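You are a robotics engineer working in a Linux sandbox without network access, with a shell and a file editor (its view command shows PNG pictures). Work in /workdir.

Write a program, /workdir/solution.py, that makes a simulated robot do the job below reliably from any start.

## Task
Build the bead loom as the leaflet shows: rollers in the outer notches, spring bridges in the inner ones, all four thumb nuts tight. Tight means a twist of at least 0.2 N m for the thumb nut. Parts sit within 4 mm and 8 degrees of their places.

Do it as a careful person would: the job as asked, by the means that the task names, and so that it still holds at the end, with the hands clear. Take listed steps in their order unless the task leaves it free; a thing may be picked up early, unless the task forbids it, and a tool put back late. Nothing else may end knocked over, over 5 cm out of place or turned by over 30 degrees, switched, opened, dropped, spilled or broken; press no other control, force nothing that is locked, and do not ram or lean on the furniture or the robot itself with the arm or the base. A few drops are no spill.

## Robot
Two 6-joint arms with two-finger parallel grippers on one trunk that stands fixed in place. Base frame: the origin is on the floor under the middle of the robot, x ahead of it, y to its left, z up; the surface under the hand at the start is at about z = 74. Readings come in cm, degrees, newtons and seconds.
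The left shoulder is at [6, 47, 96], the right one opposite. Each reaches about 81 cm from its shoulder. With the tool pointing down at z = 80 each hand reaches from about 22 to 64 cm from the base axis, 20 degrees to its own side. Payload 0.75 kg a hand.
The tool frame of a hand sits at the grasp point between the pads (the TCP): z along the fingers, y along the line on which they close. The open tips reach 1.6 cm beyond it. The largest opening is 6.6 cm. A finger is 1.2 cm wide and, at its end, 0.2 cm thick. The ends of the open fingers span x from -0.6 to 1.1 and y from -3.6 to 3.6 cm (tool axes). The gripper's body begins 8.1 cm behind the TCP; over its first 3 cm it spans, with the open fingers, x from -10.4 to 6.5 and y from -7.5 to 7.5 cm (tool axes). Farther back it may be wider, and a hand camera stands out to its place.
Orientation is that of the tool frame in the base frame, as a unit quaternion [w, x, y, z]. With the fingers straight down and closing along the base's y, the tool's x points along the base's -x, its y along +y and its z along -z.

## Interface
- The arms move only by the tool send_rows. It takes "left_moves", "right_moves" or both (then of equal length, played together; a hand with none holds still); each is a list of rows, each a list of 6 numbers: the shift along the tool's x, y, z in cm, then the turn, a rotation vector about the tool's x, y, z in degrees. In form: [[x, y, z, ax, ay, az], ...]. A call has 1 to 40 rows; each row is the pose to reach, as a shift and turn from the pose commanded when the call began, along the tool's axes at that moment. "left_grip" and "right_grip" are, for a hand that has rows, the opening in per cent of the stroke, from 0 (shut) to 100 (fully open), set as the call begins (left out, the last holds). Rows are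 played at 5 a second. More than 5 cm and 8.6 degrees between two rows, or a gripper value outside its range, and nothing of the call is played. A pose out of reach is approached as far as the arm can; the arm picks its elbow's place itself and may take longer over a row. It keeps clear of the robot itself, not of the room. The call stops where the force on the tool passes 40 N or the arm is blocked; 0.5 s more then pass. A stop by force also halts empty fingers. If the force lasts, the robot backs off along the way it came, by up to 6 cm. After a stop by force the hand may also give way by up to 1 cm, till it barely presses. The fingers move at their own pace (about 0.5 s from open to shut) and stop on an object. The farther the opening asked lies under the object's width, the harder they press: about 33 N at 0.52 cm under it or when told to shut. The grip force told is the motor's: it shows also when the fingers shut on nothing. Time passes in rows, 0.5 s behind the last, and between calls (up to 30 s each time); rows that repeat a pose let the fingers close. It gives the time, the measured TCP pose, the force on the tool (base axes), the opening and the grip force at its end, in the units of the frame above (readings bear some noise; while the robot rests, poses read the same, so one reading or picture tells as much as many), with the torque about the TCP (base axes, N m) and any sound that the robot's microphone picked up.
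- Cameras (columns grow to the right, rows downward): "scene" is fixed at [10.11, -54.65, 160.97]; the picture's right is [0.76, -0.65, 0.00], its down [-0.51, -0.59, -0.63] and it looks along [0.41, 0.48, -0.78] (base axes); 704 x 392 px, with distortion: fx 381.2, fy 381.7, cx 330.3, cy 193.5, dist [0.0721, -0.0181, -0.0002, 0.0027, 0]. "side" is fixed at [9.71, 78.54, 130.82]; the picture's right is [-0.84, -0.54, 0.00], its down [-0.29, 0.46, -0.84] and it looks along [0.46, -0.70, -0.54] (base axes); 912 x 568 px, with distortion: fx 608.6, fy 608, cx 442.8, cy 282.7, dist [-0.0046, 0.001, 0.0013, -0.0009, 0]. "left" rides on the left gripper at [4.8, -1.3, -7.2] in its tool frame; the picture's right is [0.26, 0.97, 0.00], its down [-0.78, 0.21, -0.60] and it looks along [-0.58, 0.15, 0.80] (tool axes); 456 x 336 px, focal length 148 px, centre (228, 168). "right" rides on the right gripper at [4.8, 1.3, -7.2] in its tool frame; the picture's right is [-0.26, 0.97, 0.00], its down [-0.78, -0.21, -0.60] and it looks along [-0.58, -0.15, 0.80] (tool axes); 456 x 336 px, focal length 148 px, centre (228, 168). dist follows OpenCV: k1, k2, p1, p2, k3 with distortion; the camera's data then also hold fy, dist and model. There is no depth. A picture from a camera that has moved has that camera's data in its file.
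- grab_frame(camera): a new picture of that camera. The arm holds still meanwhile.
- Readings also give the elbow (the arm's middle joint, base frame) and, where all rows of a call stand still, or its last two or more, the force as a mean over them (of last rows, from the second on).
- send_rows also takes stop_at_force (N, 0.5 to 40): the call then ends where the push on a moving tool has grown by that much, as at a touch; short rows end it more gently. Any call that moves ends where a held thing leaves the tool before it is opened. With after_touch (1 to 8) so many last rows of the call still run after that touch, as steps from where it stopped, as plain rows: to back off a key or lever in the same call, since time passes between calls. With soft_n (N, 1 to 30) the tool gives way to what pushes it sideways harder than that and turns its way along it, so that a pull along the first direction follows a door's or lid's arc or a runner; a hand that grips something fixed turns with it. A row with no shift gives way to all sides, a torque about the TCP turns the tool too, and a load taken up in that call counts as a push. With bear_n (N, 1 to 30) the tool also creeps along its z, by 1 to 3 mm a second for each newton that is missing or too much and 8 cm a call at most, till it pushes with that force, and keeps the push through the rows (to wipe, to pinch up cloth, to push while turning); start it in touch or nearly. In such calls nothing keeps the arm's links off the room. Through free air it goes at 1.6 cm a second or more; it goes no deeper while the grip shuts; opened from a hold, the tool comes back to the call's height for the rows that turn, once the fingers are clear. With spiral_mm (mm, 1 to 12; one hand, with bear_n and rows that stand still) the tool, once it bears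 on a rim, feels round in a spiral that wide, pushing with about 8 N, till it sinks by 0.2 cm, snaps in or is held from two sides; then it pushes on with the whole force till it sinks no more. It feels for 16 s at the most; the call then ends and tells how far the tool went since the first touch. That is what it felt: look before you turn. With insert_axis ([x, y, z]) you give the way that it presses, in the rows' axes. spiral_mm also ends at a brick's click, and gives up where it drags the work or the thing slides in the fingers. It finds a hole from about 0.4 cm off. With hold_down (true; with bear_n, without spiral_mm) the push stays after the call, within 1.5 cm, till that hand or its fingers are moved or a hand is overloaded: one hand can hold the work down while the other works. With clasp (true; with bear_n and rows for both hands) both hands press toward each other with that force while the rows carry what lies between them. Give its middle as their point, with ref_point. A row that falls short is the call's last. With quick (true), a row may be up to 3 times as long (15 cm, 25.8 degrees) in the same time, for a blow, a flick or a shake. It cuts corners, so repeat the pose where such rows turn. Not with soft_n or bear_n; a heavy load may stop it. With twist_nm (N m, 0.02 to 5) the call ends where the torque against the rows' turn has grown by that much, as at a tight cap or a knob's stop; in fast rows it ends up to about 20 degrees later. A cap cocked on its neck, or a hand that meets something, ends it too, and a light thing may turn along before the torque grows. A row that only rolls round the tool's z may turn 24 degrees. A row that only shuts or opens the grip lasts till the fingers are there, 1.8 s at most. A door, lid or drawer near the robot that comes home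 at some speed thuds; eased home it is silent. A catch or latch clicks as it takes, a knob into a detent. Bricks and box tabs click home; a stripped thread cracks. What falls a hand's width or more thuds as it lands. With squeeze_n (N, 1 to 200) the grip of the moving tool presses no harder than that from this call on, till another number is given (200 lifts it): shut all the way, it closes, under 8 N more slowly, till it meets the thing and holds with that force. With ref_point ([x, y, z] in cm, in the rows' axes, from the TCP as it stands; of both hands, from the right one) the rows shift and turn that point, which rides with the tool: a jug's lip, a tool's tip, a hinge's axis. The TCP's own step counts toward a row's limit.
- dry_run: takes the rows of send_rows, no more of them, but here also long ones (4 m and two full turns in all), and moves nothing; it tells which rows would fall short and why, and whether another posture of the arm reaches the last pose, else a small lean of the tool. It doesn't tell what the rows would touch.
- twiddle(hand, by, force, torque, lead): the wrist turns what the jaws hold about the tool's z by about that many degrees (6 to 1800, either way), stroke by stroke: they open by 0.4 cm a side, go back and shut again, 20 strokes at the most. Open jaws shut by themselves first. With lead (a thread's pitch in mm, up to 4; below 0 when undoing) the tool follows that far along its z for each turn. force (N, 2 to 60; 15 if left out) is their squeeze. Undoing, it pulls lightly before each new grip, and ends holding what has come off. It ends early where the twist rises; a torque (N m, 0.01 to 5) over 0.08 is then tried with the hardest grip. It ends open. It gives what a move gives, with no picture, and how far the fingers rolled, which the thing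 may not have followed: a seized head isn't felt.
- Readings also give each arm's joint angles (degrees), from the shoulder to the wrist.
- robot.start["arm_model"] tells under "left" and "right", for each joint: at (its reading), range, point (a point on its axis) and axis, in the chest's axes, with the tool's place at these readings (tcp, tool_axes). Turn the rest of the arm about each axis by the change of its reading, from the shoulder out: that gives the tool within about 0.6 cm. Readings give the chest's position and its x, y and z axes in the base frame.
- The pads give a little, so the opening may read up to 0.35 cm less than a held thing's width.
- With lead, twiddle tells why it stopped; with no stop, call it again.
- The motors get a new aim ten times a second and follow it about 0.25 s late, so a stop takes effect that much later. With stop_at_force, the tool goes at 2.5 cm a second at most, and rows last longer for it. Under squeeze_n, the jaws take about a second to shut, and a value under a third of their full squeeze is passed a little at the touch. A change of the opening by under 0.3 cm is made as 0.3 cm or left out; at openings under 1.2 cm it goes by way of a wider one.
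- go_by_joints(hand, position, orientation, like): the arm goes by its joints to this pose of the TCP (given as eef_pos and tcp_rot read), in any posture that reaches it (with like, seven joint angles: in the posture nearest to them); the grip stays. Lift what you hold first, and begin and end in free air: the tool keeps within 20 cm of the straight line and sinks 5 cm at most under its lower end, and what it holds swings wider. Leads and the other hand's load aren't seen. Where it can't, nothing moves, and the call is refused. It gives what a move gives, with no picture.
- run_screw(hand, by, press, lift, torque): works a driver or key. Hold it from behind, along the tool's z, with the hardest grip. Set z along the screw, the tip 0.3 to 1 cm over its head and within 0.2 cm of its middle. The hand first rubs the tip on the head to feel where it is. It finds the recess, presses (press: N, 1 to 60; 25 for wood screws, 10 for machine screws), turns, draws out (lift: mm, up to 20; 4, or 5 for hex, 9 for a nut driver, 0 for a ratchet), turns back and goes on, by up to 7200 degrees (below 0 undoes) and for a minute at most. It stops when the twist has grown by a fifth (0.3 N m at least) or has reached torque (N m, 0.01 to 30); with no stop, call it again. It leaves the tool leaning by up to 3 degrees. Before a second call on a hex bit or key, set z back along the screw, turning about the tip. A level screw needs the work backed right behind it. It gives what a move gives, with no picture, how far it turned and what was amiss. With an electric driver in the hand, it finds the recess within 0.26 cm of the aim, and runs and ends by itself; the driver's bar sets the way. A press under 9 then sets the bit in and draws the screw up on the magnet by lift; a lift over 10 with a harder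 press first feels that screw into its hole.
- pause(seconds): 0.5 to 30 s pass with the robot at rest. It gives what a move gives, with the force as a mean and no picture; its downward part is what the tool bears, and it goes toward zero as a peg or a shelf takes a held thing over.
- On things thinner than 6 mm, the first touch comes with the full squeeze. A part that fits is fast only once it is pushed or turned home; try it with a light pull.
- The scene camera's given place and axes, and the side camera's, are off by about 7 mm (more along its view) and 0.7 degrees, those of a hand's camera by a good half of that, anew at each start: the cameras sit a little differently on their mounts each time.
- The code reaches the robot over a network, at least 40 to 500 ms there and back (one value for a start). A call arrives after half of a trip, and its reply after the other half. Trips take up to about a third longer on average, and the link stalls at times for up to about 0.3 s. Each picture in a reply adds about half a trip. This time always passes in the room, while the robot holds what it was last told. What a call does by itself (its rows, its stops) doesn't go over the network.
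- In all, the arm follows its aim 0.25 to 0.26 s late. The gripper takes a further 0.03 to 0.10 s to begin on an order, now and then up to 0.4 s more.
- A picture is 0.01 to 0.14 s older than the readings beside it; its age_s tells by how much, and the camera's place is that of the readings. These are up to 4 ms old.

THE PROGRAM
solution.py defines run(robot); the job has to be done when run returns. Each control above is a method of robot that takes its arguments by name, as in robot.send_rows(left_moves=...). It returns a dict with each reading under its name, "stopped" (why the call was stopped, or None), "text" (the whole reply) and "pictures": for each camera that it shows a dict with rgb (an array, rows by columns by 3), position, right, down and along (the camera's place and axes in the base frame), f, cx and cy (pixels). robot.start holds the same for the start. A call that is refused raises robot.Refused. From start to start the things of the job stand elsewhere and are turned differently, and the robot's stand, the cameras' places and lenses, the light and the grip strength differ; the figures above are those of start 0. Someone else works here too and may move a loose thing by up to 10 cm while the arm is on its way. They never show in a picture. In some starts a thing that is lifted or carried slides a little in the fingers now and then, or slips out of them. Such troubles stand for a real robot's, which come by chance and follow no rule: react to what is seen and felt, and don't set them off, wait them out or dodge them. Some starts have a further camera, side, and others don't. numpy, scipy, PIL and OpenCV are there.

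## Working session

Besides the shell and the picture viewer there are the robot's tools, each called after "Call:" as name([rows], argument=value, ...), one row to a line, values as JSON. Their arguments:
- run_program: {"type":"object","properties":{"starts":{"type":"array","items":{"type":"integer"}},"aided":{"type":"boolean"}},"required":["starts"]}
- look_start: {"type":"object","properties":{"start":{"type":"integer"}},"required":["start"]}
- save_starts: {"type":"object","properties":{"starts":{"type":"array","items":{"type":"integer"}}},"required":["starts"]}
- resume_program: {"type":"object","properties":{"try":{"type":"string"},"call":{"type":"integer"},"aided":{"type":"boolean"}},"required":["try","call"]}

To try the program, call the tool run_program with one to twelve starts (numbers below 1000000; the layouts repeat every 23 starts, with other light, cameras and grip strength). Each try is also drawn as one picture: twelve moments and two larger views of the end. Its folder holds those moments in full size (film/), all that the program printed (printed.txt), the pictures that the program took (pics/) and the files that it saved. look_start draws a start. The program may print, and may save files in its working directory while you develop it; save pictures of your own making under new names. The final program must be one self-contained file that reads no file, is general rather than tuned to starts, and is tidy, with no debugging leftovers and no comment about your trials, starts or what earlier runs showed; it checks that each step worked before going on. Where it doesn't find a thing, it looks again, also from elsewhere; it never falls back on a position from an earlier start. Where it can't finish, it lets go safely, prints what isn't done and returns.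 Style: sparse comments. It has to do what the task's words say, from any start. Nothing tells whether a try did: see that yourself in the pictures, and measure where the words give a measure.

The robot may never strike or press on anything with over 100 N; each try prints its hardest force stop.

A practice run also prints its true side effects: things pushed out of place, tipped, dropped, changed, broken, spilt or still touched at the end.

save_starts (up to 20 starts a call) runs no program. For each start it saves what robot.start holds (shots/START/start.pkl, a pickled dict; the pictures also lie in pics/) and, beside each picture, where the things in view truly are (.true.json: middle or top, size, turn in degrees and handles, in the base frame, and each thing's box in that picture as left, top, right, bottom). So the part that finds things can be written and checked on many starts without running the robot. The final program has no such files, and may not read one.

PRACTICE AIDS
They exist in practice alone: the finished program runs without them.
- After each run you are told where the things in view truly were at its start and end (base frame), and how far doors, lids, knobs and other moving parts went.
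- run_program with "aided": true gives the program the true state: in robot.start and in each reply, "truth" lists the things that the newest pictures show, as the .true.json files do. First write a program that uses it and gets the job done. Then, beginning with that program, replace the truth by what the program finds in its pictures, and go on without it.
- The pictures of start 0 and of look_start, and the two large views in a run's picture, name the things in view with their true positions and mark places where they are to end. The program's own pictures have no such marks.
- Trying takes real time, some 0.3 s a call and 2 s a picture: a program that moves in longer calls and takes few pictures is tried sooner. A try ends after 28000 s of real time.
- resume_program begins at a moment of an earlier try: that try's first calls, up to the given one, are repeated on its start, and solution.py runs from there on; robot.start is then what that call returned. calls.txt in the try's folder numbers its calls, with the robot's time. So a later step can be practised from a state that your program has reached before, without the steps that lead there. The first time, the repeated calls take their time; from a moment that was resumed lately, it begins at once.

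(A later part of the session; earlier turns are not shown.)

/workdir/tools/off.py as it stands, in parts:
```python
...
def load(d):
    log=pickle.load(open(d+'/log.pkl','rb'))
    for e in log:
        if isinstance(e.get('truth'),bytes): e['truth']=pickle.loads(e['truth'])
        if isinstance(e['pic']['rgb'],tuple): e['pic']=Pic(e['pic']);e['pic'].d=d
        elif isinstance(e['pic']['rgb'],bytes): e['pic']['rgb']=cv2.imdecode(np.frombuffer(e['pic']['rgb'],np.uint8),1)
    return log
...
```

```bash
cd /workdir && (cd tools && nohup python3 label2.py ../runs/022_* > ../nets/label22.log 2>&1 &) ; grep -n "NUT\|TROUBLE\|take \|inspect\|survey\|  >\|closed at\|set_down\|SHOVE" runs/022_start136/dev.txt | cut -c1-260 | tail -62 | head -42
```

```text
1:[44 78s] survey 16 base [43.78 -5.38 62.79] stretch 66.0 front 20.0 [[43.8, -5.9, 62.0]] [ 0.7  0.1  0.2 -0.2  1.2  5.5] [-0.2 -0.1 -0.2  2.5 -1.3  2.4]
3:[103 209s] survey 16 base [36.27 -3.23 89.21] stretch 54.4 front 20.0 [[36.3, -3.7, 89.0]] [ 0.8  0.   0.3 -0.3  1.3  5.6] [-0.1 -0.  -0.5  2.5 -1.   2.4]
5:[107 234s] inspect cheek [52.39 32.74 77.63] up [0.06 0.01 1.  ] moved [0.28 2.96] fix [-0.14 -0.02 -0.04  0.3  -0.11  0.03]
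6:[107 234s] take left cheek tilt 3 cost 0 w 1.8 q [-17. -42.  76.  -2.  53.  39.]
17:[140 285s] inspect cheek [52.94 18.48 77.53] up [0.01 0.01 1.  ] moved [0.05 1.1 ] fix [-0.11 -0.04 -0.08 -0.19 -0.43  0.08]
18:[140 285s] take left cheek tilt 1 cost 0 w 1.8 q [-32. -28.  50.  -0.  67.  56.]
28:[172 337s] inspect cheek [ 61.9  -42.21  76.65] up [-0.01  0.01  1.  ] moved [0.11 0.81] fix [-0.22  0.06 -0.16 -0.26  0.03 -0.18]
29:[172 337s] take right cheek tilt 1 cost 0 w 1.8 q [  5. -23.  41.   0.  73. -43.]
42:[207 391s] inspect cheek [ 52.19 -29.53  77.48] up [0.01 0.   1.  ] moved [0.13 0.79] fix [-0.24  0.12 -0.15 -0.08 -0.68 -0.09]
43:[207 391s] take right cheek tilt 1 cost 0 w 1.8 q [ 21. -38.  70.  -1.  59. -68.]
53:[236 439s] inspect roller [33.66 29.16 75.97] up [0.02 0.   1.  ] moved [0.16 1.18] fix [ 0.14 -0.08 -0.06  0.01  0.38 -0.  ]
54:[236 439s] take left roller tilt 1 cost 0 w 2.2 q [-32. -58. 113.  -1.  36. -29.]
64:[266 489s] inspect roller [ 40.07 -42.41  75.92] up [ 0.01 -0.    1.  ] moved [  0.09 179.87] fix [0.12 0.05 0.05 0.09 0.46 0.17]
65:[266 489s] take right roller tilt 1 cost 0 w 2.2 q [  8. -56. 110.   0.  37.   7.]
75:[295 532s] inspect bridge [ 39.91 -37.32  76.3 ] up [-0. -0.  1.] moved [0.08 2.56] fix [ 0.02  0.08 -0.05  0.17  0.2   0.06]
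76:[295 532s] take right bridge tilt 0 cost 0 w 1.2 q [ 16. -56. 108.   0.  38.  15.]
85:[320 575s] inspect bridge [40.25 25.6  76.26] up [-0.01 -0.    1.  ] moved [0.08 1.78] fix [ 0.1  -0.11 -0.14 -0.25  0.17 -0.1 ]
86:[320 575s] take left bridge tilt 0 cost 0 w 1.2 q [-32. -49.  95.  -0.  44. -33.]
96:[349 620s] inspect bar [40.1  20.87 75.33] up [0.01 0.01 1.  ] moved [0.04 1.31] fix [ 0.06 -0.09 -0.21 -0.   -0.07 -0.23]
97:[349 620s] take left bar tilt 1 cost 0 w 1.8 q [-37. -45.  89.  -1.  46. -26.]
108:[380 668s] inspect bar [47.27 18.2  75.27] up [-0.01 -0.02  1.  ] moved [  0.11 179.09] fix [-0.02 -0.13 -0.07 -0.06 -0.19  0.01]
109:[380 668s] take left bar tilt 1 cost 6 w 1.8 q [-35. -35.  69.   0.  55.  53.]
121:[413 720s] inspect bar [ 41.15 -29.6   75.3 ] up [ 0.01 -0.02  1.  ] moved [  0.1  179.91] fix [ 0.01  0.14 -0.06  0.18 -0.21  0.38]
122:[413 720s] take right bar tilt 1 cost 0 w 1.8 q [ 27. -50. 100.  -0.  39. -64.]
127:[429 749s]   > send_rows {'bear_n': 6, 'spiral_mm': 4} | the right tool went since the first touch: [-0.16, -0.47, -1.98] / stopped in row 2 (right hand): it sank and bears again, or is held from two sides; the commanded pose is now the measured one
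135:[445 774s] inspect bar [ 46.59 -29.52  75.31] up [-0.   -0.02  1.  ] moved [  0.02 179.3 ] fix [-0.1   0.17 -0.2   0.13 -0.29  0.07]
136:[445 774s] take right bar tilt 1 cost 0 w 1.8 q [ 24. -44.  87.  -1.  46. -66.]
147:[476 824s] inspect nut [ 36.11 -33.62  75.48] up [0.01 0.01 1.  ] moved [0.05 0.8 ] fix [0.13 0.18 0.03 0.02 0.2  0.14]
148:[476 824s] take right nut tilt 1 cost 0 w 2.54 q [ 24. -58. 114.   1.  33.   8.]
157:[502 872s] inspect nut [43.29 30.48 75.49] up [0.   0.01 1.  ] moved [0.06 0.09] fix [-0.02 -0.12  0.01 -0.2   0.01  0.01]
158:[502 872s] take left nut tilt 0 cost 0 w 2.54 q [-24. -48.  95.   1.  43. -25.]
168:[532 924s] inspect nut [ 34.96 -25.06  75.53] up [0.03 0.11 0.99] moved [0.26 8.42] fix [0.03 0.13 0.07 0.03 0.01 0.12]
169:[532 924s] take right nut tilt 7 cost 0 w 2.54 q [ 35. -56. 111.   9.  30.  -2.]
178:[616 1064s]   > send_rows {'twist_nm': 0.15} | stopped in row 19 (right hand): the torque grew by the amount asked; the commanded pose is now the measured one
179:[662 1129s]   > send_rows {} | stopped in row 4 (right hand): the held thing left the tool; the commanded pose is now the measured one
182:[695 1175s] NUT [-10.   -4.8] True [0.08, 0.03, 0.03, 0.03, 0.03, 0.04, 0.18, 0.29, 0.26, 0.23, 0.2, 0.15, 0.15, 0.05, 0.04, 0.07, 0.18, 0.28, 0.32, 0.25, 0.22, 0.12, 0.19, 0.23, 0.23, 0.18, 0.16, -0.03, 0.0, 0.06, 0.07, 0.15, 0.02, 0.02, -0.01, 0.06, 0.07
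184:[755 1282s]   > send_rows {'twist_nm': 0.15} | stopped in row 19 (right hand): the torque grew by the amount asked; the commanded pose is now the measured one
186:[831 1392s] NUT [-10.    4.8] True [0.01, 0.03, 0.07, 0.06, 0.05, -0.01, 0.26, 0.29, 0.23, 0.24, 0.19, 0.17, 0.16, 0.07, 0.06, 0.1, 0.23, 0.26, 0.31, 0.24, 0.18, 0.18, 0.21, 0.28, 0.26, 0.19, 0.18, 0.16, 0.07, 0.11, 0.03, 0.12, 0.15, 0.17, 0.18, 0.18, 0.1,
188:[836 1408s] inspect nut [32.33 15.73 75.13] up [0.18 0.76 0.63] moved [0.14 4.04] fix [ 0.   -0.31 -0.02  0.03 -0.07 -0.3 ]
189:[836 1408s] take left nut tilt 41 cost 0 w 2.54 q [-69. -46. 110.  75.  41.  42.]
190:[843 1420s] TROUBLE the fingers do not get down
191:[889 1504s] survey 16 base [34.44 -4.19 83.92] stretch 54.9 front 21.0 [[34.4, -4.6, 83.0]] [ 0.8  0.1  0.3 -0.4  1.3  5.6] [-0.2  0.1 -0.2  2.5 -1.4  2.4]
```

View /workdir/runs/022_start136/film.png

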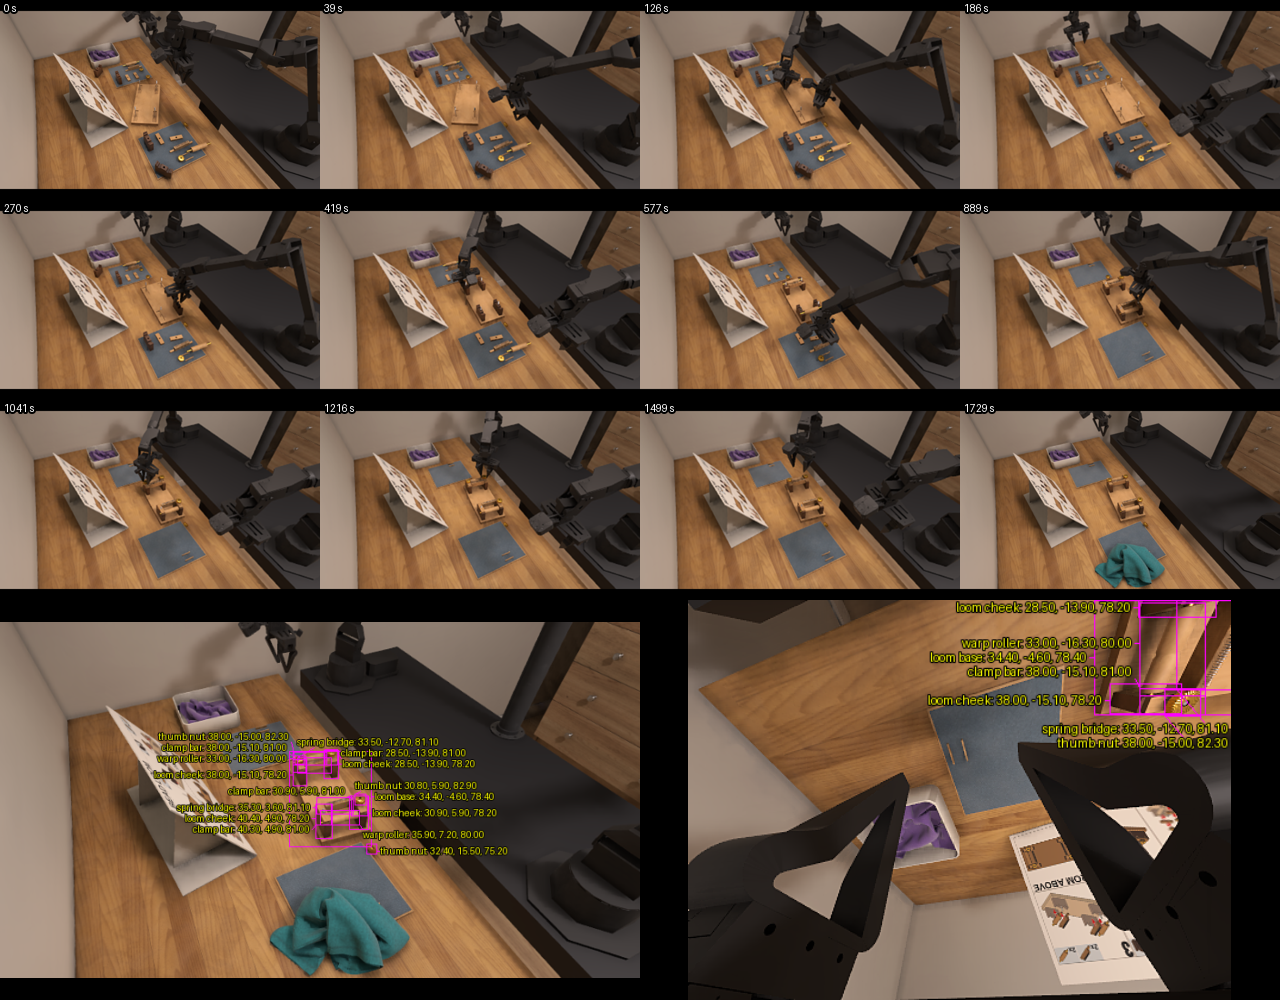

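```bash
cd /workdir && sed -n 187,206p runs/022_start136/dev.txt | cut -c1-300; sed -n '836,845p;890,900p' runs/022_start136/calls.txt | cut -c1-200; cat src/c_arm.py
```

```text
[831 1392s] checkpoint
[836 1408s] inspect nut [32.33 15.73 75.13] up [0.18 0.76 0.63] moved [0.14 4.04] fix [ 0.   -0.31 -0.02  0.03 -0.07 -0.3 ]
[836 1408s] take left nut tilt 41 cost 0 w 2.54 q [-69. -46. 110.  75.  41.  42.]
[843 1420s] TROUBLE the fingers do not get down
[889 1504s] survey 16 base [34.44 -4.19 83.92] stretch 54.9 front 21.0 [[34.4, -4.6, 83.0]] [ 0.8  0.1  0.3 -0.4  1.3  5.6] [-0.2  0.1 -0.2  2.5 -1.4  2.4]
[889 1504s]    seen bar [ 0.05  0.05 -0.02 -0.35 -0.18 -0.71] 0.48 [35. 53.]
[889 1504s] checkpoint
[894 1530s] inspect nut [32.09 15.93 75.14] up [0.15 0.56 0.81] moved [ 0.25 10.73] fix [ 0.07 -0.09  0.04 -0.39  0.08 -0.15]
[894 1530s] take left nut tilt 25 cost 0 w 2.54 q [ -62.  -50.  107.   48.   32. -107.]
[897 1543s]   > send_rows {} | stops so far: 1, the hardest at 58 N / stopped in row 10 (left hand): the force on the tool passed its limit at 58 N (the readings are from after the stop); the commanded pose is now the measured one
[898 1544s]   > send_rows {} | stops so far: 2, the hardest at 58 N / stopped in row 6 (left hand): the force on the tool passed its limit at 58 N (the readings are from after the stop); the commanded pose is now the measured one
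[899 1546s]   > send_rows {} | stops so far: 3, the hardest at 59 N / stopped in row 5 (left hand): the force on the tool passed its limit at 59 N (the readings are from after the stop); the commanded pose is now the measured one
[900 1548s]   > send_rows {} | stops so far: 4, the hardest at 59 N / stopped in row 5 (left hand): the force on the tool passed its limit at 51 N (the readings are from after the stop); the commanded pose is now the measured one
[900 1548s] TROUBLE the hand was stopped: stopped in row 5 (left hand): the force on the tool passed its limit at 51 N (the readings are from after the stop); the commanded pose is now the measured one
[904 1552s]   > send_rows {'left_grip': 100.0} | stops so far: 5, the hardest at 59 N / stopped in row 3 (left hand): the force on the tool passed its limit at 55 N (the readings are from after the stop); the commanded pose is now the measured one
[951 1638s] survey 16 base [34.42 -4.12 84.07] stretch 54.8 front 21.0 [[34.4, -4.6, 83.0]] [ 0.7 -0.1  0.3 -0.   1.2  5.1] [-0.1  0.2 -0.3  2.6 -1.5  2.3]
[951 1638s]    seen bar [ 0.02  0.06 -0.01  0.08  0.3  -0.39] 0.20 [21. 35.]
[951 1638s]    seen nut [-0.   -0.01 -0.03 -0.07  0.23 -0.  ] 0.82 [44. 54.]
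[951 1638s] SEATED nut [10.   4.8] truth (array([-0.02,  0.05,  0.  ]), -25.0, 0)
[951 1638s] checkpoint
836 1408.6 s grab_frame
837 1410.9 s send_rows
838 1412.7 s send_rows
839 1413.7 s send_rows
840 1415.4 s send_rows
841 1417.1 s send_rows
842 1419.0 s send_rows
843 1420.3 s send_rows
844 1421.4 s send_rows
845 1423.5 s send_rows
890 1526.1 s send_rows
891 1526.3 s grab_frame
892 1528.0 s send_rows
893 1529.5 s send_rows
894 1529.6 s grab_frame
895 1532.8 s send_rows
896 1539.9 s send_rows
897 1542.6 s send_rows
898 1544.4 s send_rows
899 1546.1 s send_rows
900 1547.9 s send_rows


# ---------------------------------------------------------------- arm geometry

TIP = np.array([0.34, 0.0, 1.6])
OPEN = 6.6


def finger(opening, side, lengths):
    """Corners of one finger's cross-sections at these distances from its end."""
    return np.array([[x, side * (opening / 2 + y), TIP[2] - s] for s in lengths
                     for x, y in ((-0.146 - 0.353 * s, 0.096 * s), (0.828 + 0.204 * s, 0.096 * s),
                                  (0.828 + 0.204 * s, 0.16 + 0.42 * s), (-0.146 - 0.353 * s, 0.16 + 0.42 * s))])


class Chain:
    """An arm's kinematics, and the slack between the pose that it reads and its true one."""

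    FLANGE = np.column_stack([-Z, Y, X])
    LIMITS = np.array([[-100, -100, 20, -100, 12, -168], [170, 100, 150, 100, 118, 168]])
    # joint offsets, sag of three joints, shoulder place, tool shift and lean
    SLACK = np.array([1.5, 1.5, 2.0, 3.5, 3.5, 3.5, 0.4, 0.4, 0.6, 0.3, 0.3, 0.5, 0.08, 0.08, 0.15, 0.2, 0.2])

    def __init__(self, start, name):
        model = start['arm_model'][name]
        P = np.array(model['point'])
        self.name, self.side = name, 1 if name == 'left' else -1
        self.shoulder = P[1] + start['chest position']
        self.links = [np.linalg.norm(v) for v in (P[3] - P[1], P[5] - P[3], model['tcp'] - P[5])]
        self.slack = np.zeros(len(self.SLACK))
        self.mount = None

    def joints(self, T):
        """The six joint angles for a pose, or for each of an array of poses."""
        a, b, c = self.links
        w = T[..., :3, 3] - c * T[..., :3, 2] - self.shoulder
        d = np.linalg.norm(w, axis=-1, keepdims=True)
        waist = np.arctan2(w[..., 1:2], w[..., :1])
        lift = -np.arcsin(w[..., 2:] / d) - np.arccos(np.clip((d * d + a * a - b * b) / (2 * d * a), -1, 1))
        elbow = np.arccos(np.clip((d * d - a * a - b * b) / (2 * a * b), -1, 1))
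        fore = np.cos(lift + elbow) * (np.cos(waist) * X + np.sin(waist) * Y) - np.sin(lift + elbow) * Z
        across = np.cos(waist) * Y - np.sin(waist) * X
        W = np.stack([fore, across, np.cross(fore, across)], -2) @ T[..., :3, :3] @ self.FLANGE.T
        wrist = [np.arctan2(W[..., 1, :1], -W[..., 2, :1]), np.arccos(np.clip(W[..., 0, :1], -1, 1)),
                 np.arctan2(W[..., 0, 1:2], W[..., 0, 2:])]
        return np.degrees(np.concatenate([waist, lift, elbow] + wrist, -1))

    def forward(self, q):
        upper = rot(Z * q[0]) @ rot(Y * q[1])
        fore = upper @ rot(Y * q[2])
        hand = fore @ rot(X * q[3]) @ rot(Y * q[4]) @ rot(X * q[5])
        return pose(self.shoulder + np.array([upper[:, 0], fore[:, 0], hand[:, 0]]).T @ self.links, hand @ self.FLANGE)

    def stretch(self, P):
        """How far the wrist is from the shoulder when the tool points down at these points."""
        return np.linalg.norm(P + self.links[2] * Z - self.shoulder, axis=-1)

    def strain(self, T):
        """The cost of a true pose near the arm's limits; inf beyond them."""
        q = self.joints(T) - self.slack[:6]
        spare = np.minimum(q - self.LIMITS[0], self.LIMITS[1] - q)
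        cost = 0.5 * np.maximum(15 - spare, 0).sum(-1) + 0.03 * (np.abs(q[..., 3]) + np.abs(q[..., 5]))
        return np.where(spare.min(-1) < 0, np.inf, cost)

    def true(self, reading, slack=None):
        s = self.slack if slack is None else slack
        q = self.joints(reading)
        upper, fore, hand = np.cos(np.radians([q[1], q[1] + q[2], q[1] + q[2] + q[4]]))
        q = q + s[:6] + [0, s[6] * 2 * (upper + fore - 1.6), s[7] * 3 * (fore - 0.9), 0, s[8] * hand, 0]
        return shifted(self.forward(q), s[9:12]) @ pose(s[12:15], rot([s[15], s[16], 0]))

    def aim(self, T):
        """The reading at which the tool truly is at T."""
        A = T
        for _ in range(3):
            B = self.true(A)
            A = pose(A[:3, 3] + T[:3, 3] - B[:3, 3], T[:3, :3] @ B[:3, :3].T @ A[:3, :3])
        return A
```

```bash
cd /workdir && cat src/g_plan.py
```

```text
# ---------------------------------------------------------------- grasps

HANDOVER, LEAST_DEPTH = 70, 0.7


@functools.lru_cache(64)
def hand_points(opening):
    """Points on the fingers and the gripper's body, each with the room that it needs."""
    rings = np.vstack([finger(opening, s, (0, 0.4, 0.8, 1.3, 1.9, 2.6, 3.3, 4.1, 5.0)) for s in SIGNS]).reshape(-1, 4, 3)
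    fingers = np.vstack([(1 - t) * rings + t * np.roll(rings, 1, 1) for t in (0, 1 / 3, 2 / 3)]).reshape(-1, 3)
    knuckles = grid(np.linspace(-2.5, 3, 5), [s * (opening / 2 + y) for s in SIGNS for y in (0.7, 2.4)], [-4.5, -6.3])
    body = [grid(np.linspace(-3, 3, 5), np.linspace(-7.5, 7.5, 11), [-8.1]), grid([-3, 3], [-7.5, 7.5], [-11]),
            grid(np.linspace(-10.4, -4, 5), np.linspace(-3, 3, 5), [-8.1]), grid([-10.4], [-3, 3], [-12]),
            grid([4.5, 6.5], np.linspace(-3, 3, 5), [-7.0]), grid([-4, 0, 4], [-4, 0, 4], [-15, -20, -24])]
    P = np.vstack([fingers] + [b.reshape(-1, 3) for b in [knuckles] + body])
    return P, np.clip(0.1 + 0.07 * (TIP[2] - P[:, 2]), 0, 0.7)


def hand_gap(A, a_opening, B, b_opening):
    """The spare room between two hands."""
    (P, p_need), (Q, q_need) = hand_points(a_opening), hand_points(b_opening)
    return (cdist(apply(A, P), apply(B, Q)) - 3 * (p_need[:, None] + q_need)).min()


class Grasp:
    """The tool's pose on a part before and after the fingers have squared it up, and how awkward that is."""

    def __init__(self, T, hold, width, opening, cost):
        self.T, self.hold, self.width, self.opening, self.cost = T, hold, width, min(opening, OPEN), cost


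def pinches(kind):
    """Closing axis, width, play of the open jaws, the fingertips' places, and cost of each way to pinch a part."""
    if kind == 'cheek':
        yield Y, 1.8, 1.6, [(0, 0, 3.0)], 0
        yield Y, 1.8, 1.4, [(x, 0, z) for x in (-1.8, 1.8) for z in (2.2, 3.2)] + [(0, 0, 3.9), (0, 0, 1.6)], 6
        yield Z, SEAT_Z, 1.3, [(x, y, SEAT_Z / 2) for x in (-0.6, 0.6) for y in (-0.3, 0.3)], 5
    elif kind == 'roller':
        yield Y, 2.2, 1.2, [(0, 0, -0.25)], 0
        yield Y, 2.2, 1.0, [(x, 0, -0.25) for x in (-2, -1, 1, 2)], 6
    elif kind == 'bridge':
        yield Y, 1.2, 1.4, [(0, 0, 1.2)], 0
        yield Y, 1.2, 1.0, [(x, 0, 1.3) for x in (-2, -1, 1, 2)], 6
        yield Z, 2.9, 1.2, [(x, y, 1.45) for x in (-2.2, 2.2) for y in (-0.3, 0.3)], 5
    elif kind == 'bar':
        yield Y, 1.8, 1.3, [(0, 0, 0.25), (0, 0, 0.85)], 0
        yield Y, 1.8, 0.9, [(x, 0, z) for x in (-1.2, 0, 1.2) for z in (0.4, 0.7)], 6
        yield X, 5.8, 0.8, [(0, y, 0.55) for y in (-0.3, 0.3)], 10
    else:
        for yaw in range(0, 180, 15):
            yield heading(yaw), 2.54, 1.2, [(0, 0, 0.55)], 0
            yield heading(yaw), 2.54, 0.9, [(0, 0, 0.9)], 6


@functools.cache
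def grasps(kind):
    out, tip = [], TIP if kind != 'nut' else np.array([0.1, 0, TIP[2]])
    skews = [(s, pose(R=rot(X * s)) @ pose(-tip)) for s in ((0, -12, 12, -24, 24) if kind != 'nut' else (0, -12, 12))]
    for axis, width, play, points, cost in pinches(kind):
        for pitch, sign in itertools.product(range(0, 360, 10), SIGNS):
            A = frame(sign * axis, rot(axis * pitch) @ (Y if axis[2] else Z))
            for point in points:
                depth = 10 - SHAPES[kind].hit(point - axis * (width / 2 - 0.12) - 10 * A[:, 2], A.T[2:])[0]
                short = max(LEAST_DEPTH - depth, 0)
                if short < 0.35:
                    T = pose(point + short * A[:, 2], A)
                    out += [Grasp(T @ S, T @ pose(-tip), width, width + play + 0.04 * abs(skew),
                                  cost + abs(skew) + 10 * short) for skew, S in skews if abs(skew) < 20 or width < 2.5]
    return out


def symmetries(kind):
    """The turns after which a part looks the same."""
    turns = [rot(Z * t) for t in range(0, 360, 15 if kind == 'nut' else 180)]
    if kind == 'bar':
        turns += [R @ UPSIDE_DOWN for R in turns]
    return [pose(SHAPES[kind].middle - R @ SHAPES[kind].middle, R) for R in turns]


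def tilt(T):
    return np.degrees(np.arccos(np.clip(-T[..., 2, 2], -1, 1)))


def spare_room(scene, T, opening, part, part_pose):
    """The room that the hand has to spare at this pose and on its way down to it."""
    P, need = hand_points(opening)
    P = apply(T, P)
    P, need = np.vstack([P, P + 1.5 * Z, P + 4 * Z]), np.tile(need, 3)
    own = part.shape.distance(apply(inv(part_pose), P)) + 0.15
    return (np.minimum(scene.room(P, part), own) - need).min()


def crowding(scene, T, opening, part, part_pose):
    spare = spare_room(scene, T, opening, part, part_pose)
    return np.inf if spare < -0.25 else 100 * max(0.1 - spare, 0) + 6 * max(0.6 - spare, 0)


def grasp_crowding(scene, part, g):
    """The cost of the things around a grasp, with those that the closing fingers would meet."""
    if part.on:
        return 0
    tips = np.vstack([finger(opening, s, (0, 0.3)) for s in SIGNS for opening in np.arange(g.width, g.opening, 0.3)])
    cost = crowding(scene, part.T @ g.T, g.opening, part, part.T)
    return cost + (cost < np.inf and 300 * max(0.05 - scene.room(apply(part.T @ g.T, tips), part).min(), 0))


class Place:
    """Where a part may be put: a seat, a spot from which it can be taken anew, or the other hand's grasp."""

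    def __init__(self, T, cost=0, seat=None, grasp=None):
        self.T, self.cost, self.seat, self.grasp = T, cost, seat, grasp

    def costs(self, arm, holds):
        """What it costs an arm to put a part here in each of these holds."""
        costs = awkwardness(arm, self.T @ holds, 55, 0.3)
        if self.seat:
            over = awkwardness(arm, shifted(self.T, (self.seat.hurdles[0][0] + 0.8) * Z) @ holds, 50, 0.3)
            costs = np.maximum(costs, over) + 0.06 * np.maximum(tilt(self.T @ holds) - 15, 0) ** 2
        if self.seat and self.seat.kind == 'cheek':
            # A cheek that is pushed from the side, or beside its bore, binds on the stud.
            aside = np.abs(holds[:, 0, :3] @ TIP + holds[:, 0, 3])
            costs += 0.12 * np.maximum(tilt(self.T @ holds) - 15, 0) ** 2 + 25 * np.maximum(aside - 0.7, 0) ** 2
        return self.cost + costs


def awkwardness(arm, T, most_tilt, most_bank):
    """The costs of tool poses; inf where the tool, or the line on which it closes, is too far out of level."""
    costs, ok = np.full(len(T), np.inf), (tilt(T) <= most_tilt) & (np.abs(T[:, 2, 1]) < most_bank)
    if ok.any():
        costs[ok] = arm.strain(T[ok]) + 0.2 * tilt(T[ok]) + 0.004 * tilt(T[ok]) ** 2
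    return costs


def putting(arm, places, holds):
    return np.array([p.costs(arm, holds) for p in places]).reshape(len(places), len(holds))


def onward(arm, kind, poses, places):
    """Roughly what it would cost an arm to take a part from each of these poses to one of the places."""
    holds = np.array([g.hold for g in grasps(kind) if g.cost < 6])
    ends = putting(arm, places, holds).min(0, initial=np.inf)
    holds, ends = holds[ends < np.inf], ends[ends < np.inf]
    return np.array([(awkwardness(arm, T @ holds, 55, 0.1) + ends).min(initial=np.inf) for T in poses])


def takings(arm, part, failures):
    """The grasps in which an arm can take a part, their costs, and the tool's poses on the part."""
    if part.on is arm:
        return [arm.grasp], np.zeros(1), inv(part.T)[None]
    options = grasps(part.kind)
    A = part.T @ np.array([g.T for g in options])
    costs = awkwardness(arm, A, 64, 0.65) + [g.cost for g in options]
    for T in failures:
        costs += 15 * (np.abs(A - T).max((1, 2)) < 0.6)
    keep = np.flatnonzero(costs < np.inf)
    return [options[i] for i in keep], costs[keep], np.array([options[i].hold for i in keep]).reshape(-1, 4, 4)


def best_plan(scene, arm, part, places, failures):
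    """The cheapest grasp that both takes a part and puts it in one of these places: cost, grasp, place."""
    options, first, holds = takings(arm, part, failures)
    costs = first + putting(arm, places, holds)
    best, at_source, budget = (np.inf, None, None), {}, 600
    for k in np.argsort(costs, axis=None):
        i, j = divmod(k, len(options))
        place, g, cost = places[i], options[j], costs[i, j]
        if cost >= best[0] or budget < 0:
            break
        if g not in at_source:
            at_source[g] = grasp_crowding(scene, part, g)
            budget -= 0.25
        if cost + at_source[g] < best[0]:
            cost += at_source[g] + crowding(scene, place.T @ holds[j], g.width + 0.7, part, place.T)
            best, budget = min(best, (cost, g, place), key=lambda o: o[0]), budget - 1
    return best


def best_meeting(giver, hold, opening, taker, kind):
    """The cost and the place in the air at which the other hand takes a held part by its sides, from its top."""
    best = (np.inf, None)
    for g in grasps(kind):
        if abs(g.T[2, 1]) > 0.01 or g.T[2, 2] > -0.8 or g.cost > 6 or g.T[:3, 2] @ hold[:3, 2] > 0.501:
            continue
        spare = hand_gap(hold, opening, g.T, g.opening)
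        cost = 0.3 * tilt(g.T) + 25 * max(0.5 - spare, 0)
        if spare > -1.5 and cost < best[0]:
            axes = frame(hold[:3, 2] - g.T[:3, 2], hold[:3, 2] + g.T[:3, 2])
            turns = [rot(v) @ frame(-giver.side * Y, -Z) @ axes.T for v in itertools.product((-15, 0, 15), (0, -20, -40), [0])]
            H = np.array([pose([x, y, TABLE + 17], R) for R in turns for x in (36, 42) for y in (-6, 0, 6)])
            costs = cost + giver.strain(H @ hold) + taker.strain(H @ g.T) + taker.strain(H @ g.T @ pose(-6 * Z))
            if costs.min() < best[0]:
                best = (costs.min(), Place(H[costs.argmin()], grasp=g))
    return best


def best_handover(scene, giver, taker, part, failures, best):
    """Improves on the best plan so far, if it can, by passing a part that isn't upright to the other hand."""
    options, first, holds = takings(giver, part, failures)
    first, budget = np.where(tilt(holds) > 55, first, np.inf), 30
    for j in np.argsort(first)[:400]:
        g = options[j]
        cost = HANDOVER + first[j] + grasp_crowding(scene, part, g)
        if cost < best[0] and budget:
            more, place = best_meeting(giver, holds[j], g.opening, taker, part.kind)
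            best, budget = min(best, (cost + more, g, place), key=lambda o: o[0]), budget - 1
    return best


def taking_cost(scene, arms, part, T):
    """Roughly how hard it would be to take a part if it lay in this pose."""
    best = 300
    for arm in arms:
        options, costs, _ = takings(arm, Body(part.kind, T), [])
        for rank, j in enumerate(np.argsort(costs)):
            if rank % (1 + rank // 5) == 0 and costs[j] < best - 3:
                spare = spare_room(scene, T @ options[j].T, options[j].opening, part, T)
                best = min(best, costs[j] + np.interp(spare, [-5, -0.3, 0.1, 0.6], [200, 70, 3, 0]))
    return best + 3 * max(min(arm.stretch(apply(T, part.shape.middle)) for arm in arms) - 60, 0)


def slides(scene, part):
    """How a part slides when a fingertip pushes squarely on its side: the point, the way, the motion step by step."""
    P, centre = apply(part.T, part.shape.edges[::3, :3]), part.centre()
    _, size, yaw = cv2.minAreaRect(P[:, :2].astype(np.float32))
    level, top, gyration = P[:, 2].min() + 0.55, P[:, 2].max(), np.dot(size, size) / 14
    P[:, 2] = np.maximum(P[:, 2], level - 0.15)
    room = np.minimum(scene.room(P, part), 0.2) - 0.25
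    for side, share in itertools.product(range(4), (-0.3, -0.12, 0, 0.12, 0.3)):
        way, aside = heading(yaw + 90 * side), share * size[1 - side % 2]
        start = np.r_[centre[:2], level] + aside * np.cross(way, Z) - 10 * way
        run = part.shape.hit(apply(inv(part.T), start), (way @ part.T[:3, :3])[None])[0]
        twist = np.r_[way, np.degrees(aside / gyration) * Z] / (1 + aside ** 2 / gyration)
        motions = [np.eye(4)]
        while run < np.inf and len(motions) < 16 and (scene.room(apply(motions[-1], P), part) > room).all():
            motions.append(screw(motions[-1], 0.5 * twist, centre))
            if len(motions) % 5 == 1 and apply(motions[-1], centre)[0] > min(scene.front + 8, centre[0]):
                step = scene.floor(start + np.outer(run - np.arange(3), way)).max()
                yield start + run * way + max(min(step + 0.3, top - 0.5) - level, 0) * Z, way, motions[:]


def best_shove(scene, arms, part):
    """The cheapest push with a fingertip after which a part can be taken: cost, arm, opening, poses, part's pose."""
    ways = [(np.mean([taking_cost(scene, arms, part, M @ part.T) for M in motions[-3::2]]) + 0.5 * len(motions),
             point, way, motions) for point, way, motions in slides(scene, part)]
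    leans = [downward(swing) @ rot(Y * -lean) @ rot(Z * roll)
             for swing in range(-60, 61, 15) for lean in (10, 20, 30, 40, 50, 60) for roll in range(-150, 151, 30)]
    best, tips = (np.inf, None, None, None, None), [(0, TIP)] + [(OPEN, TIP + s * OPEN / 2 * Y) for s in SIGNS]
    ways.sort(key=lambda w: w[0])
    for (gain, point, way, motions), arm, (opening, tip) in itertools.product(ways, arms, tips):
        (P, need), gain = hand_points(opening), gain + opening
        starts = np.array([pose(point - R @ tip, R) for R in rot(Z * bearing(point - arm.shoulder)) @ leans])
        ends = pose(apply(motions[-1], point) - point) @ starts
        for T, cost in zip(starts, gain + awkwardness(arm, ends, 64, 1)):
            if cost >= best[0] or (scene.room(apply(T, P), part) < need - 0.3).any():
                continue
            back = next((b for b in np.arange(0, 2, 0.25)
                         if part.shape.distance(apply(inv(part.T) @ shifted(T, -b * way), P)).min() > 0), 9)
            path = [point - (back + 0.6) * way] + [apply(M, point - back * way) for M in motions]
            poses = np.array([shifted(T, p - point) for p in path])
            cost = gain + awkwardness(arm, poses, 64, 1).max() + 6 * back * (part.centre()[2] - point[2] + 1)
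            if back < 2 and cost < best[0] and all(
                    (scene.room(apply(A, P), part) > need - 0.2).all()
                    and part.shape.distance(apply(inv(M @ part.T) @ A, P[P[:, 1] * tip[1] <= 0])).min() > opening / 5 - 1
                    for A, M in zip(poses[1:], motions)):
                cost += crowding(scene, poses[0], opening, part, part.T)
                best = min(best, (cost, arm, opening, poses, motions[-1] @ part.T), key=lambda o: o[0])
    return best
```

```bash
cd /workdir/tools && cat off.py && python3 - <<'E'
import pickle,numpy as np
np.set_printoptions(precision=1,suppress=True,linewidth=200)
L=pickle.load(open('../runs/022_start136/log.pkl','rb'))
for e in L:
    if e['n']>828 and e['cam']=='left' and (e['n']<850 or e['n']>866):
        s=e['state'];print(e['n'],np.array(s['left_joint angles']),np.array(s['left_eef_pos']),np.array(s['left_wrist_force']))
E
cat ../runs/022_start136/printed.txt | head -8 | cut -c1-250; sed -n 206,216p ../runs/022_start136/dev.txt | cut -c1-220
```

```text
"""offline job from a run's log"""
import os; os.environ.setdefault('OPENBLAS_NUM_THREADS','1')
from lib import *
exec(compile(''.join(open(f).read() for f in sorted(glob.glob('/workdir/src/[h-y]_*.py'))),'h-y','exec'))
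WEIGHTS=open(os.environ.get('NET','/workdir/nets/net.txt')).read()
class Pic(dict):
    def __getitem__(s,k):
        x=dict.__getitem__(s,k)
        if k!='rgb': return x
        with open(s.d+'/'+x[0],'rb') as f: f.seek(x[1]);return cv2.imdecode(np.frombuffer(f.read(x[2]),np.uint8),1)
def load(d):
    log=pickle.load(open(d+'/log.pkl','rb'))
    for e in log:
        if isinstance(e.get('truth'),bytes): e['truth']=pickle.loads(e['truth'])
        if isinstance(e['pic']['rgb'],tuple): e['pic']=Pic(e['pic']);e['pic'].d=d
        elif isinstance(e['pic']['rgb'],bytes): e['pic']['rgb']=cv2.imdecode(np.frombuffer(e['pic']['rgb'],np.uint8),1)
    return log
class Fake:
    def __init__(s,st): s.start=st
def job_of(log,i=0):
    return Job(Fake(log[i]['state']))
def view_of(J,e,fitted=True):
    arm=J.arms[e['cam']=='right'];J.link.state=dict(e['state'])
    if 'mount' in e: arm.mount,arm.slack=e['mount'],e['slack']
    v=View(e['pic'],arm,arm.reading(),arm.read('opening'),J.segment(e['pic']['rgb']));v.e=e
    if fitted and 'tool' in e: v.tool=e['tool']
    return v
def bodies_of(e): return [Body(k,T) for k,T,_ in e['bodies']]
def scene_of(J,es):
    """the logged scene of these survey entries"""
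    S=Scene.__new__(Scene);S.views=[view_of(J,e) for e in es];B=bodies_of(es[-1]);S.base,S.mats,S.parts=B[0],B[1:3],B[3:]
    for b,(k,T,st) in zip(B,es[-1]['bodies']):
        if st=='seat':
            b.on,b.T=S.base,inv(S.base.T)@T;min([s for s in J.seats if s.kind==k],key=lambda s:gap(s.T,b.T)[0]).part=b
    S.map_clutter();J.scene=S;return S
834 [ 68.5  18.7   0.  123.2 -56.7  37.1  12.5] [29.4 14.9 82.2] [-1.1  3.5  1.7]
836 [ 69.3  17.    0.  124.2 -55.3  37.4 -57.5] [28.6 15.1 82.8] [ 2.2 -4.2 -1.8]
849 [ 17.8 -24.1   0.  129.8  -1.3  73.9  25.5] [27.3 40.6 97.8] [ 3.3 -0.5  0.9]
867 [ 48.2   3.6   0.  102.3  -2.2  70.1  47.1] [31.9 19.1 97.4] [ 3.6 -3.6 -0.1]
891 [ 57.1  -6.2   0.  140.4  -5.2  44.4 -12.7] [20.5 27.  85.6] [ 0.1 -0.7  2.5]
894 [ 57.8  -2.2   0.  138.4  -5.7  42.3  -5.8] [21.1 25.6 84.6] [-1.6  2.3  0.8]
910 [-27.1  -6.5   0.  110.6 -18.7  81.1  -1.9] [ 29.9  66.3 100.3] [-2.5 -1.9 -1.3]
912 [-17.1   1.9   0.  100.5 -33.3  96.9  75.1] [ 31.8  66.3 103.7] [5.  1.6 0. ]
914 [-21.9  28.5   0.   70.6  -6.7  83.7  84.9] [49.9 67.2 95. ] [-5.6 -2.2 -0.2]
916 [-15.1  61.5   0.   34.2   5.4  90.   68.3] [61.6 60.1 82.3] [2.2 0.7 1. ]
918 [-15.   68.    0.   18.3   8.5  96.2  66. ] [63.8 59.5 83.9] [-17.3  -3.9   4.6]
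920 [ -3.4  46.2   0.   93.2  75.8  84.3 -39.7] [50.  30.3 85. ] [ 5.5  0.4 -3.6]
922 [ 22.5   1.6   0.  122.2 161.2  92.1  28.6] [ 42.   25.1 125.2] [ 5.7 -1.1 -0.9]
924 [ 23.1   3.2   0.  120.2 175.   72.4  14.2] [ 49.6  26.6 121.6] [-0.8  0.6 -3.8]
926 [ 41.8  -5.2   0.  129.7 174.6  29.   -7.7] [ 41.   14.4 107.5] [ 3.7 -2.5 -1. ]
929 [ 36.2  -6.9   0.  124.3  70.6  13.6 153.7] [ 40.1  16.6 102.4] [-0.5 -0.6  2.2]
954 [ 72.9  25.9   0.   50.7 -23.6 125.1  28.4] [ 24.   10.8 110.1] [-1.2  6.4 -4. ]
957 [ 72.   25.9   0.   48.5 -19.4 125.6  24.9] [ 23.6  10.4 110.6] [-1.8  5.9 -3. ]
Again: the fingers do not get down
Again: the hand was stopped: stopped in row 5 (left hand): the force on the tool passed its limit at 51 N (the readings are from after the stop); the commanded pose is now the measured one
Again: the hand was stopped: stopped in row 3 (left hand): the force on the tool passed its limit at 55 N (the readings are from after the stop); the commanded pose is now the measured one
Again: the fingers do not get down
Again: the robot refused a call: row 5 steps farther than a row can; nothing moved
Again: the robot refused a call: row 5 steps farther than a row can; nothing moved
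Again: the robot refused a call: row 4 steps farther than a row can; nothing moved
Again: the robot refused a call: row 4 steps farther than a row can; nothing moved
[951 1638s] checkpoint
[957 1673s] inspect nut [31.83 15.94 74.93] up [-0.01  0.65  0.76] moved [  1.25 148.26] fix [-0.04 -0.12  0.1   0.05  0.48 -0.18]
[958 1685s]     push err [-26.66  -8.92  12.56] F [0.6, 5.1, -1.0]
[959 1687s]     push err [-33.27 -11.46   5.33] F [0.1, -0.5, 2.3]
[965 1713s]     push err [-74.21  31.2   12.37] F [4.3, 1.0, 0.1]
[966 1715s]     push err [-70.81  32.56  18.32] F [-5.2, -0.6, -0.9]
[966 1715s] TROUBLE the fingers do not get down
[970 1720s] TROUBLE the robot refused a call: row 4 steps farther than a row can; nothing moved
[972 1723s] TROUBLE the robot refused a call: row 5 steps farther than a row can; nothing moved
[972 1723s] TROUBLE the robot refused a call: row 5 steps farther than a row can; nothing moved
[972 1723s] TROUBLE the robot refused a call: row 5 steps farther than a row can; nothing moved
```

```bash
cd /workdir && grep -v "checkpoint" runs/022_start126/dev.txt | awk '/take .* nut/{f=1} f' | grep -v misfit | cut -c1-230 | head -100
```

```text
[603 1054s] take left nut tilt 0 cost 0 w 2.54 q [-47. -54. 110.   0.  34.  32.]
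[610 1063s]   held [ 0.16  0.01 -0.05  0.19  3.67 -0.01] support [43. 51.] fill 0.98 open 2.51
[626 1086s]    seen nut [ 0.   -0.05  0.02  0.13 -0.08 -0.  ] 0.96 [34. 47.]
[626 1086s] SEATED nut [10.   4.8] truth (array([-0.02, -0.07,  0.  ]), 15.0, 0)
[631 1102s] inspect nut [ 36.85 -17.41  75.5 ] up [-0.   -0.04  1.  ] moved [0.22 3.11] fix [ 0.04  0.11 -0.02 -0.06  0.05  0.19]
[631 1102s] take right nut tilt 2 cost 0 w 2.54 q [ 44. -45.  88.  -2.  48.   1.]
[637 1108s]   held [-0.11 -0.02  0.17 -0.12  0.3   0.  ] support [41. 46.] fill 1.00 open 2.47
[645 1119s]   held [ 0.03  0.01 -0.16 -0.06  0.88 -0.  ] support [39. 50.] fill 0.98 open 2.47
[651 1128s]    seen nut [ 0.   -0.06  0.02 -0.01  0.14  0.  ] 0.96 [23. 45.]
[651 1128s] SEATED nut [-10.    4.8] truth (array([19.98, -0.07,  0.  ]), 15.0, 0)
[656 1142s] inspect nut [44.17 44.02 75.53] up [-0. -0.  1.] moved [0.07 0.27] fix [-0.02 -0.06 -0.16  0.06  0.26  0.03]
[656 1142s] take left nut tilt 0 cost 0 w 2.54 q [ -4. -52. 102.  -0.  40. -94.]
[665 1152s]   held [-0.14  0.01  0.05 -0.17 -3.22 -0.01] support [39. 46.] fill 0.99 open 2.43
[666 1158s]   > send_rows {} | stopped in row 24 (left hand): the held thing left the tool; the commanded pose is now the measured one
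[666 1158s] TROUBLE the nut has slipped out
[710 1228s] survey 16 base [33.36  3.74 91.6 ] stretch 53.1 front 26.0 [[32.6, 4.4, 93.0]] [ 0.4 -0.3  0.1 -4.5 -4.3 -3.1] [-0.3  0.4 -0.3 -2.1  0.4  3. ]
[714 1253s] inspect nut [48.98 35.88 75.53] up [ 0.   -0.01  1.  ] moved [0.08 0.91] fix [-0.   -0.03 -0.12  0.23  0.03  0.04]
[714 1253s] take left nut tilt 1 cost 0 w 2.54 q [-14. -44.  86.  -1.  47. -59.]
[721 1261s]   held [-0.05  0.01 -0.04 -0.11 -2.37 -0.  ] support [39. 46.] fill 0.99 open 2.43
[722 1266s]   > send_rows {} | heard: thud / stopped in row 17 (left hand): the held thing left the tool; the commanded pose is now the measured one
[722 1266s] TROUBLE the nut has slipped out
[766 1338s] survey 16 base [ 29.51   3.28 107.23] stretch 53.3 front 25.0 [[28.9, 3.9, 108.0]] [ 0.1 -0.6  0.3 -4.3 -4.3 -3.7] [-0.3  0.3 -0.2 -1.9  0.4  2.9]
[770 1363s] inspect nut [50.44 23.25 75.51] up [ 0.   -0.01  1.  ] moved [0.07 0.44] fix [-0.03  0.08 -0.18  0.35  0.01  0.  ]
[770 1363s] take left nut tilt 1 cost 0 w 2.54 q [-28. -35.  68.  -0.  56. -43.]
[776 1370s]   held [-0.06 -0.01 -0.03  0.33 -1.41  0.01] support [38. 45.] fill 0.99 open 2.43
[777 1375s]   > send_rows {} | heard: thud / stopped in row 15 (left hand): the held thing left the tool; the commanded pose is now the measured one
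[777 1375s] TROUBLE the nut has slipped out
[821 1456s] survey 16 base [ 28.23   3.01 110.6 ] stretch 53.0 front 25.0 [[27.6, 3.6, 112.0]] [ 0.  -0.4 -0.  -4.1 -4.2 -3.4] [-0.1  0.2 -0.2 -2.   0.4  3.1]
[880 1578s] survey 16 base [29.16 -7.1  90.07] stretch 53.1 front 25.0 [[28.9, -6.6, 91.0]] [ 0.3 -1.   0.9 -4.6 -4.3 -3.4] [-0.2  0.8 -0.8 -1.7  0.8  2.7]
[884 1601s] inspect nut [ 40.54 -42.09  74.8 ] up [-0.08 -0.18  0.98] moved [ 0.26 14.31] fix [-0.04  0.01 -0.03 -0.07 -0.24  0.06]
[884 1601s] take right nut tilt 7 cost 0 w 2.54 q [ 13. -54. 109. -13.  36.   6.]
[888 1607s]   closed at 2.58 for 2.54
[890 1608s]   held [ 0.07 -0.04  0.05 -0.52 -0.24 -0.09] support [38. 51.] fill 0.99 open 2.58
[892 1614s]   held [-0.2   0.01  0.39 -0.15  4.52 -0.02] support [41. 48.] fill 0.99 open 2.47
[906 1630s]    seen nut [ 0.02  0.05 -0.01  0.1  -0.18  0.  ] 0.97 [29. 43.]
[906 1630s] SEATED nut [-10.   -4.8] truth (array([ 0.1, -0. ,  0. ]), -36.0, 1)
[967 1735s]   > send_rows {'twist_nm': 0.15} | stopped in row 18 (right hand): the torque grew by the amount asked; the commanded pose is now the measured one
[994 1772s]    seen nut [ 0.    0.05  0.02 -0.24  0.27  0.  ] 0.97 [34. 48.]
[994 1772s] NUT [-10.   -4.8] True [0.03, 0.03, 0.03, 0.01, 0.01, 0.01, 0.22, 0.27, 0.21, 0.19, 0.13, 0.08, 0.03, 0.12, 0.26, 0.23, 0.32, 0.43] base moved [-0.34  0.01 -0.82] truth (array([0.08, 0.03, 0.03]), -45.0, 1)
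[1005 1794s]   > send_rows {} | stopped in row 7 (right hand): the held thing left the tool; the commanded pose is now the measured one
[1053 1871s] survey 16 base [28.89 -7.17 90.42] stretch 53.0 front 25.0 [[28.6, -6.8, 91.0]] [ 0.5 -0.8  0.9 -4.7 -4.3 -3.1] [-0.2  1.  -0.9 -1.6  1.   2.6]
[1064 1905s]   > send_rows {} | stopped in row 5 (right hand): the held thing left the tool; the commanded pose is now the measured one
[1112 1983s] survey 16 base [28.86 -7.32 90.85] stretch 53.0 front 25.0 [[28.6, -7.0, 91.0]] [ 0.5 -1.   1.1 -4.6 -4.4 -3.2] [-0.1  1.  -0.8 -1.7  0.8  2.8]
[1123 2018s]   > send_rows {} | stopped in row 5 (right hand): the held thing left the tool; the commanded pose is now the measured one
[1171 2095s] survey 16 base [28.79 -7.52 91.66] stretch 53.0 front 25.0 [[28.5, -7.1, 92.0]] [ 0.5 -0.8  0.7 -4.6 -4.2 -3.3] [-0.2  1.  -1.  -1.7  1.   2.7]
[1182 2129s]   > send_rows {} | stopped in row 5 (right hand): the held thing left the tool; the commanded pose is now the measured one
[1230 2207s] survey 16 base [28.66 -7.83 91.65] stretch 53.2 front 25.0 [[28.4, -7.3, 92.0]] [ 0.4 -0.4  0.2 -4.6 -4.  -3.3] [-0.2  0.9 -0.9 -1.7  0.9  2.7]
[1256 2249s] NUT [-10.    4.8] False [] base moved [-0.1   0.    0.38] truth (array([ 0.13, -9.56,  0.  ]), 43.0, 1)
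[1256 2249s] TROUBLE the fingers did not close on the nut
[1302 2324s] survey 16 base [28.61 -7.68 91.78] stretch 53.1 front 25.0 [[28.4, -7.3, 92.0]] [ 0.6 -0.9  1.  -4.6 -4.4 -3.1] [-0.1  1.  -0.9 -1.7  0.9  2.7]
[1302 2324s] UNSEATED nut [-10.    4.8] truth (array([ 0.03, -9.55,  0.  ]), 43.0, 1)
[1302 2324s]    seen nut [ 0.03 -0.   -0.04  0.04 -0.04 -0.  ] 0.65 [ 9. 13.]
[1302 2324s] SEATED nut [10.   4.8] truth (array([-0.12,  0.26, -0.2 ]), 6.0, 1)
[1306 2345s] inspect nut [51.16 20.24 75.52] up [ 0.   -0.02  1.  ] moved [0.11 0.42] fix [-0.18  0.03 -0.16  0.31  0.02  0.08]
[1306 2345s] take left nut tilt 1 cost 0 w 2.54 q [-30. -31.  61.  -1.  60. -45.]
[1312 2353s]   held [-0.13  0.    0.    0.28 -0.6   0.  ] support [37. 43.] fill 0.99 open 2.43
[1313 2358s]   > send_rows {} | heard: thud / stopped in row 17 (left hand): the held thing left the tool; the commanded pose is now the measured one
[1313 2358s] TROUBLE the nut has slipped out
[1357 2434s] survey 15 base [26.46 -7.87 98.68] stretch 51.2 front 25.0 [[26.2, -7.3, 99.0]] [ 0.1 -0.4  0.3 -4.3 -4.3 -3.4] [-0.6  1.  -0.6 -1.6  0.9  2.5]
[1357 2434s]    seen bar [0.01 0.02 0.01 0.49 0.25 0.02] 0.85 [59. 69.]
[1357 2434s] SEATED bar [-10.    4.8] truth (array([ 0.03,  0.02, -0.22]), 0.0, 3)
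[1357 2434s]    seen nut [-0.   -0.03 -0.03  0.08  0.02  0.  ] 0.01 [ 8. 50.]
[1357 2434s]    seen nut [-0.05  0.02 -0.02  0.2  -0.57  0.  ] 0.95 [33. 46.]
[1357 2434s] SEATED nut [10.   4.8] truth (array([ 0.02,  0.3 , -0.4 ]), 6.0, 3)
[1361 2457s] inspect nut [50.35 10.47 75.53] up [ 0.   -0.02  1.  ] moved [0.1  1.57] fix [-0.08  0.04 -0.03  0.16 -0.09  0.17]
[1361 2457s] take left nut tilt 1 cost 0 w 2.54 q [-39. -20.  38.  -1.  71. -39.]
[1369 2466s]   held [-0.07  0.    0.15  0.44 -1.96  0.01] support [36. 42.] fill 0.99 open 2.43
[1370 2471s]   > send_rows {} | heard: thud / stopped in row 15 (left hand): the held thing left the tool; the commanded pose is now the measured one
[1370 2471s] TROUBLE the nut has slipped out
[1415 2551s] survey 16 base [ 16.54  -9.06 177.84] stretch 48.2 front 25.0 [[23.6, -7.3, 89.0]] [-0.  -0.2 -0.2 -3.9 -4.5 -3.7] [-0.   0.6 -0.7 -2.5  0.6  3.9]
[1415 2551s]    seen bar [ 0.06  0.04  0.06  0.1   0.15 -0.76] 0.10 [23. 73.]
[1415 2551s] UNSEATED bar [-10.    4.8] truth (array([ 0.01,  0.23, -0.52]), 1.0, 3)
[1415 2551s]    seen bar [-0.    0.    1.35  0.    0.   -0.  ] 0.25 [0. 2.]
[1415 2551s] UNSEATED bar [10.  -4.8] truth (array([-0.12,  0.27,  0.08]), -1.0, 3)
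[1415 2551s]    seen nut [ 0.   -0.01  1.37  0.01  0.01 -0.  ] 0.06 [ 4. 29.]
[1415 2551s] UNSEATED nut [10.   4.8] truth (array([ 0.01,  0.28, -0.5 ]), 11.0, 3)
[1417 2569s]    base False [0. 0.] support 13 125
[1417 2569s] TROUBLE the base is not where it was
[1461 2640s] TROUBLE Traceback (most recent call last):
  File "solution.py", line 2141, in run
    job.build()
    ~~~~~~~~~^^
  File "solution.py", line 2120, in build
    self.review()
    ~~~~~~~~~~~^^
  File "solution.py", line 2066, in review
    self.survey()
    ~~~~~~~~~~~^^
  File "solution.py", line 3752, in <lambda>
    old=getattr(cls,name);setattr(cls,name,lambda s,*a,**k:f(old,s,*a,**k))
                                                           ~^^^^^^^^^^^^^^
  File "solution.py", line 3772, in _
    old(s,*a)
    ~~~^^^^^^
  File "solution.py", line 1438, in survey
    self.scene = Scene(views, self.scene)
                 ~~~~~^^^^^^^^^^^^^^^^^^^
  File "solution.py", line 725, in __init__
    self.find_again(before.loose() if before else [])
    ~~~~~~~~~~~~~~~^^^^^^^^^^^^^^^^^^^^^^^^^^^^^^^^^^
```

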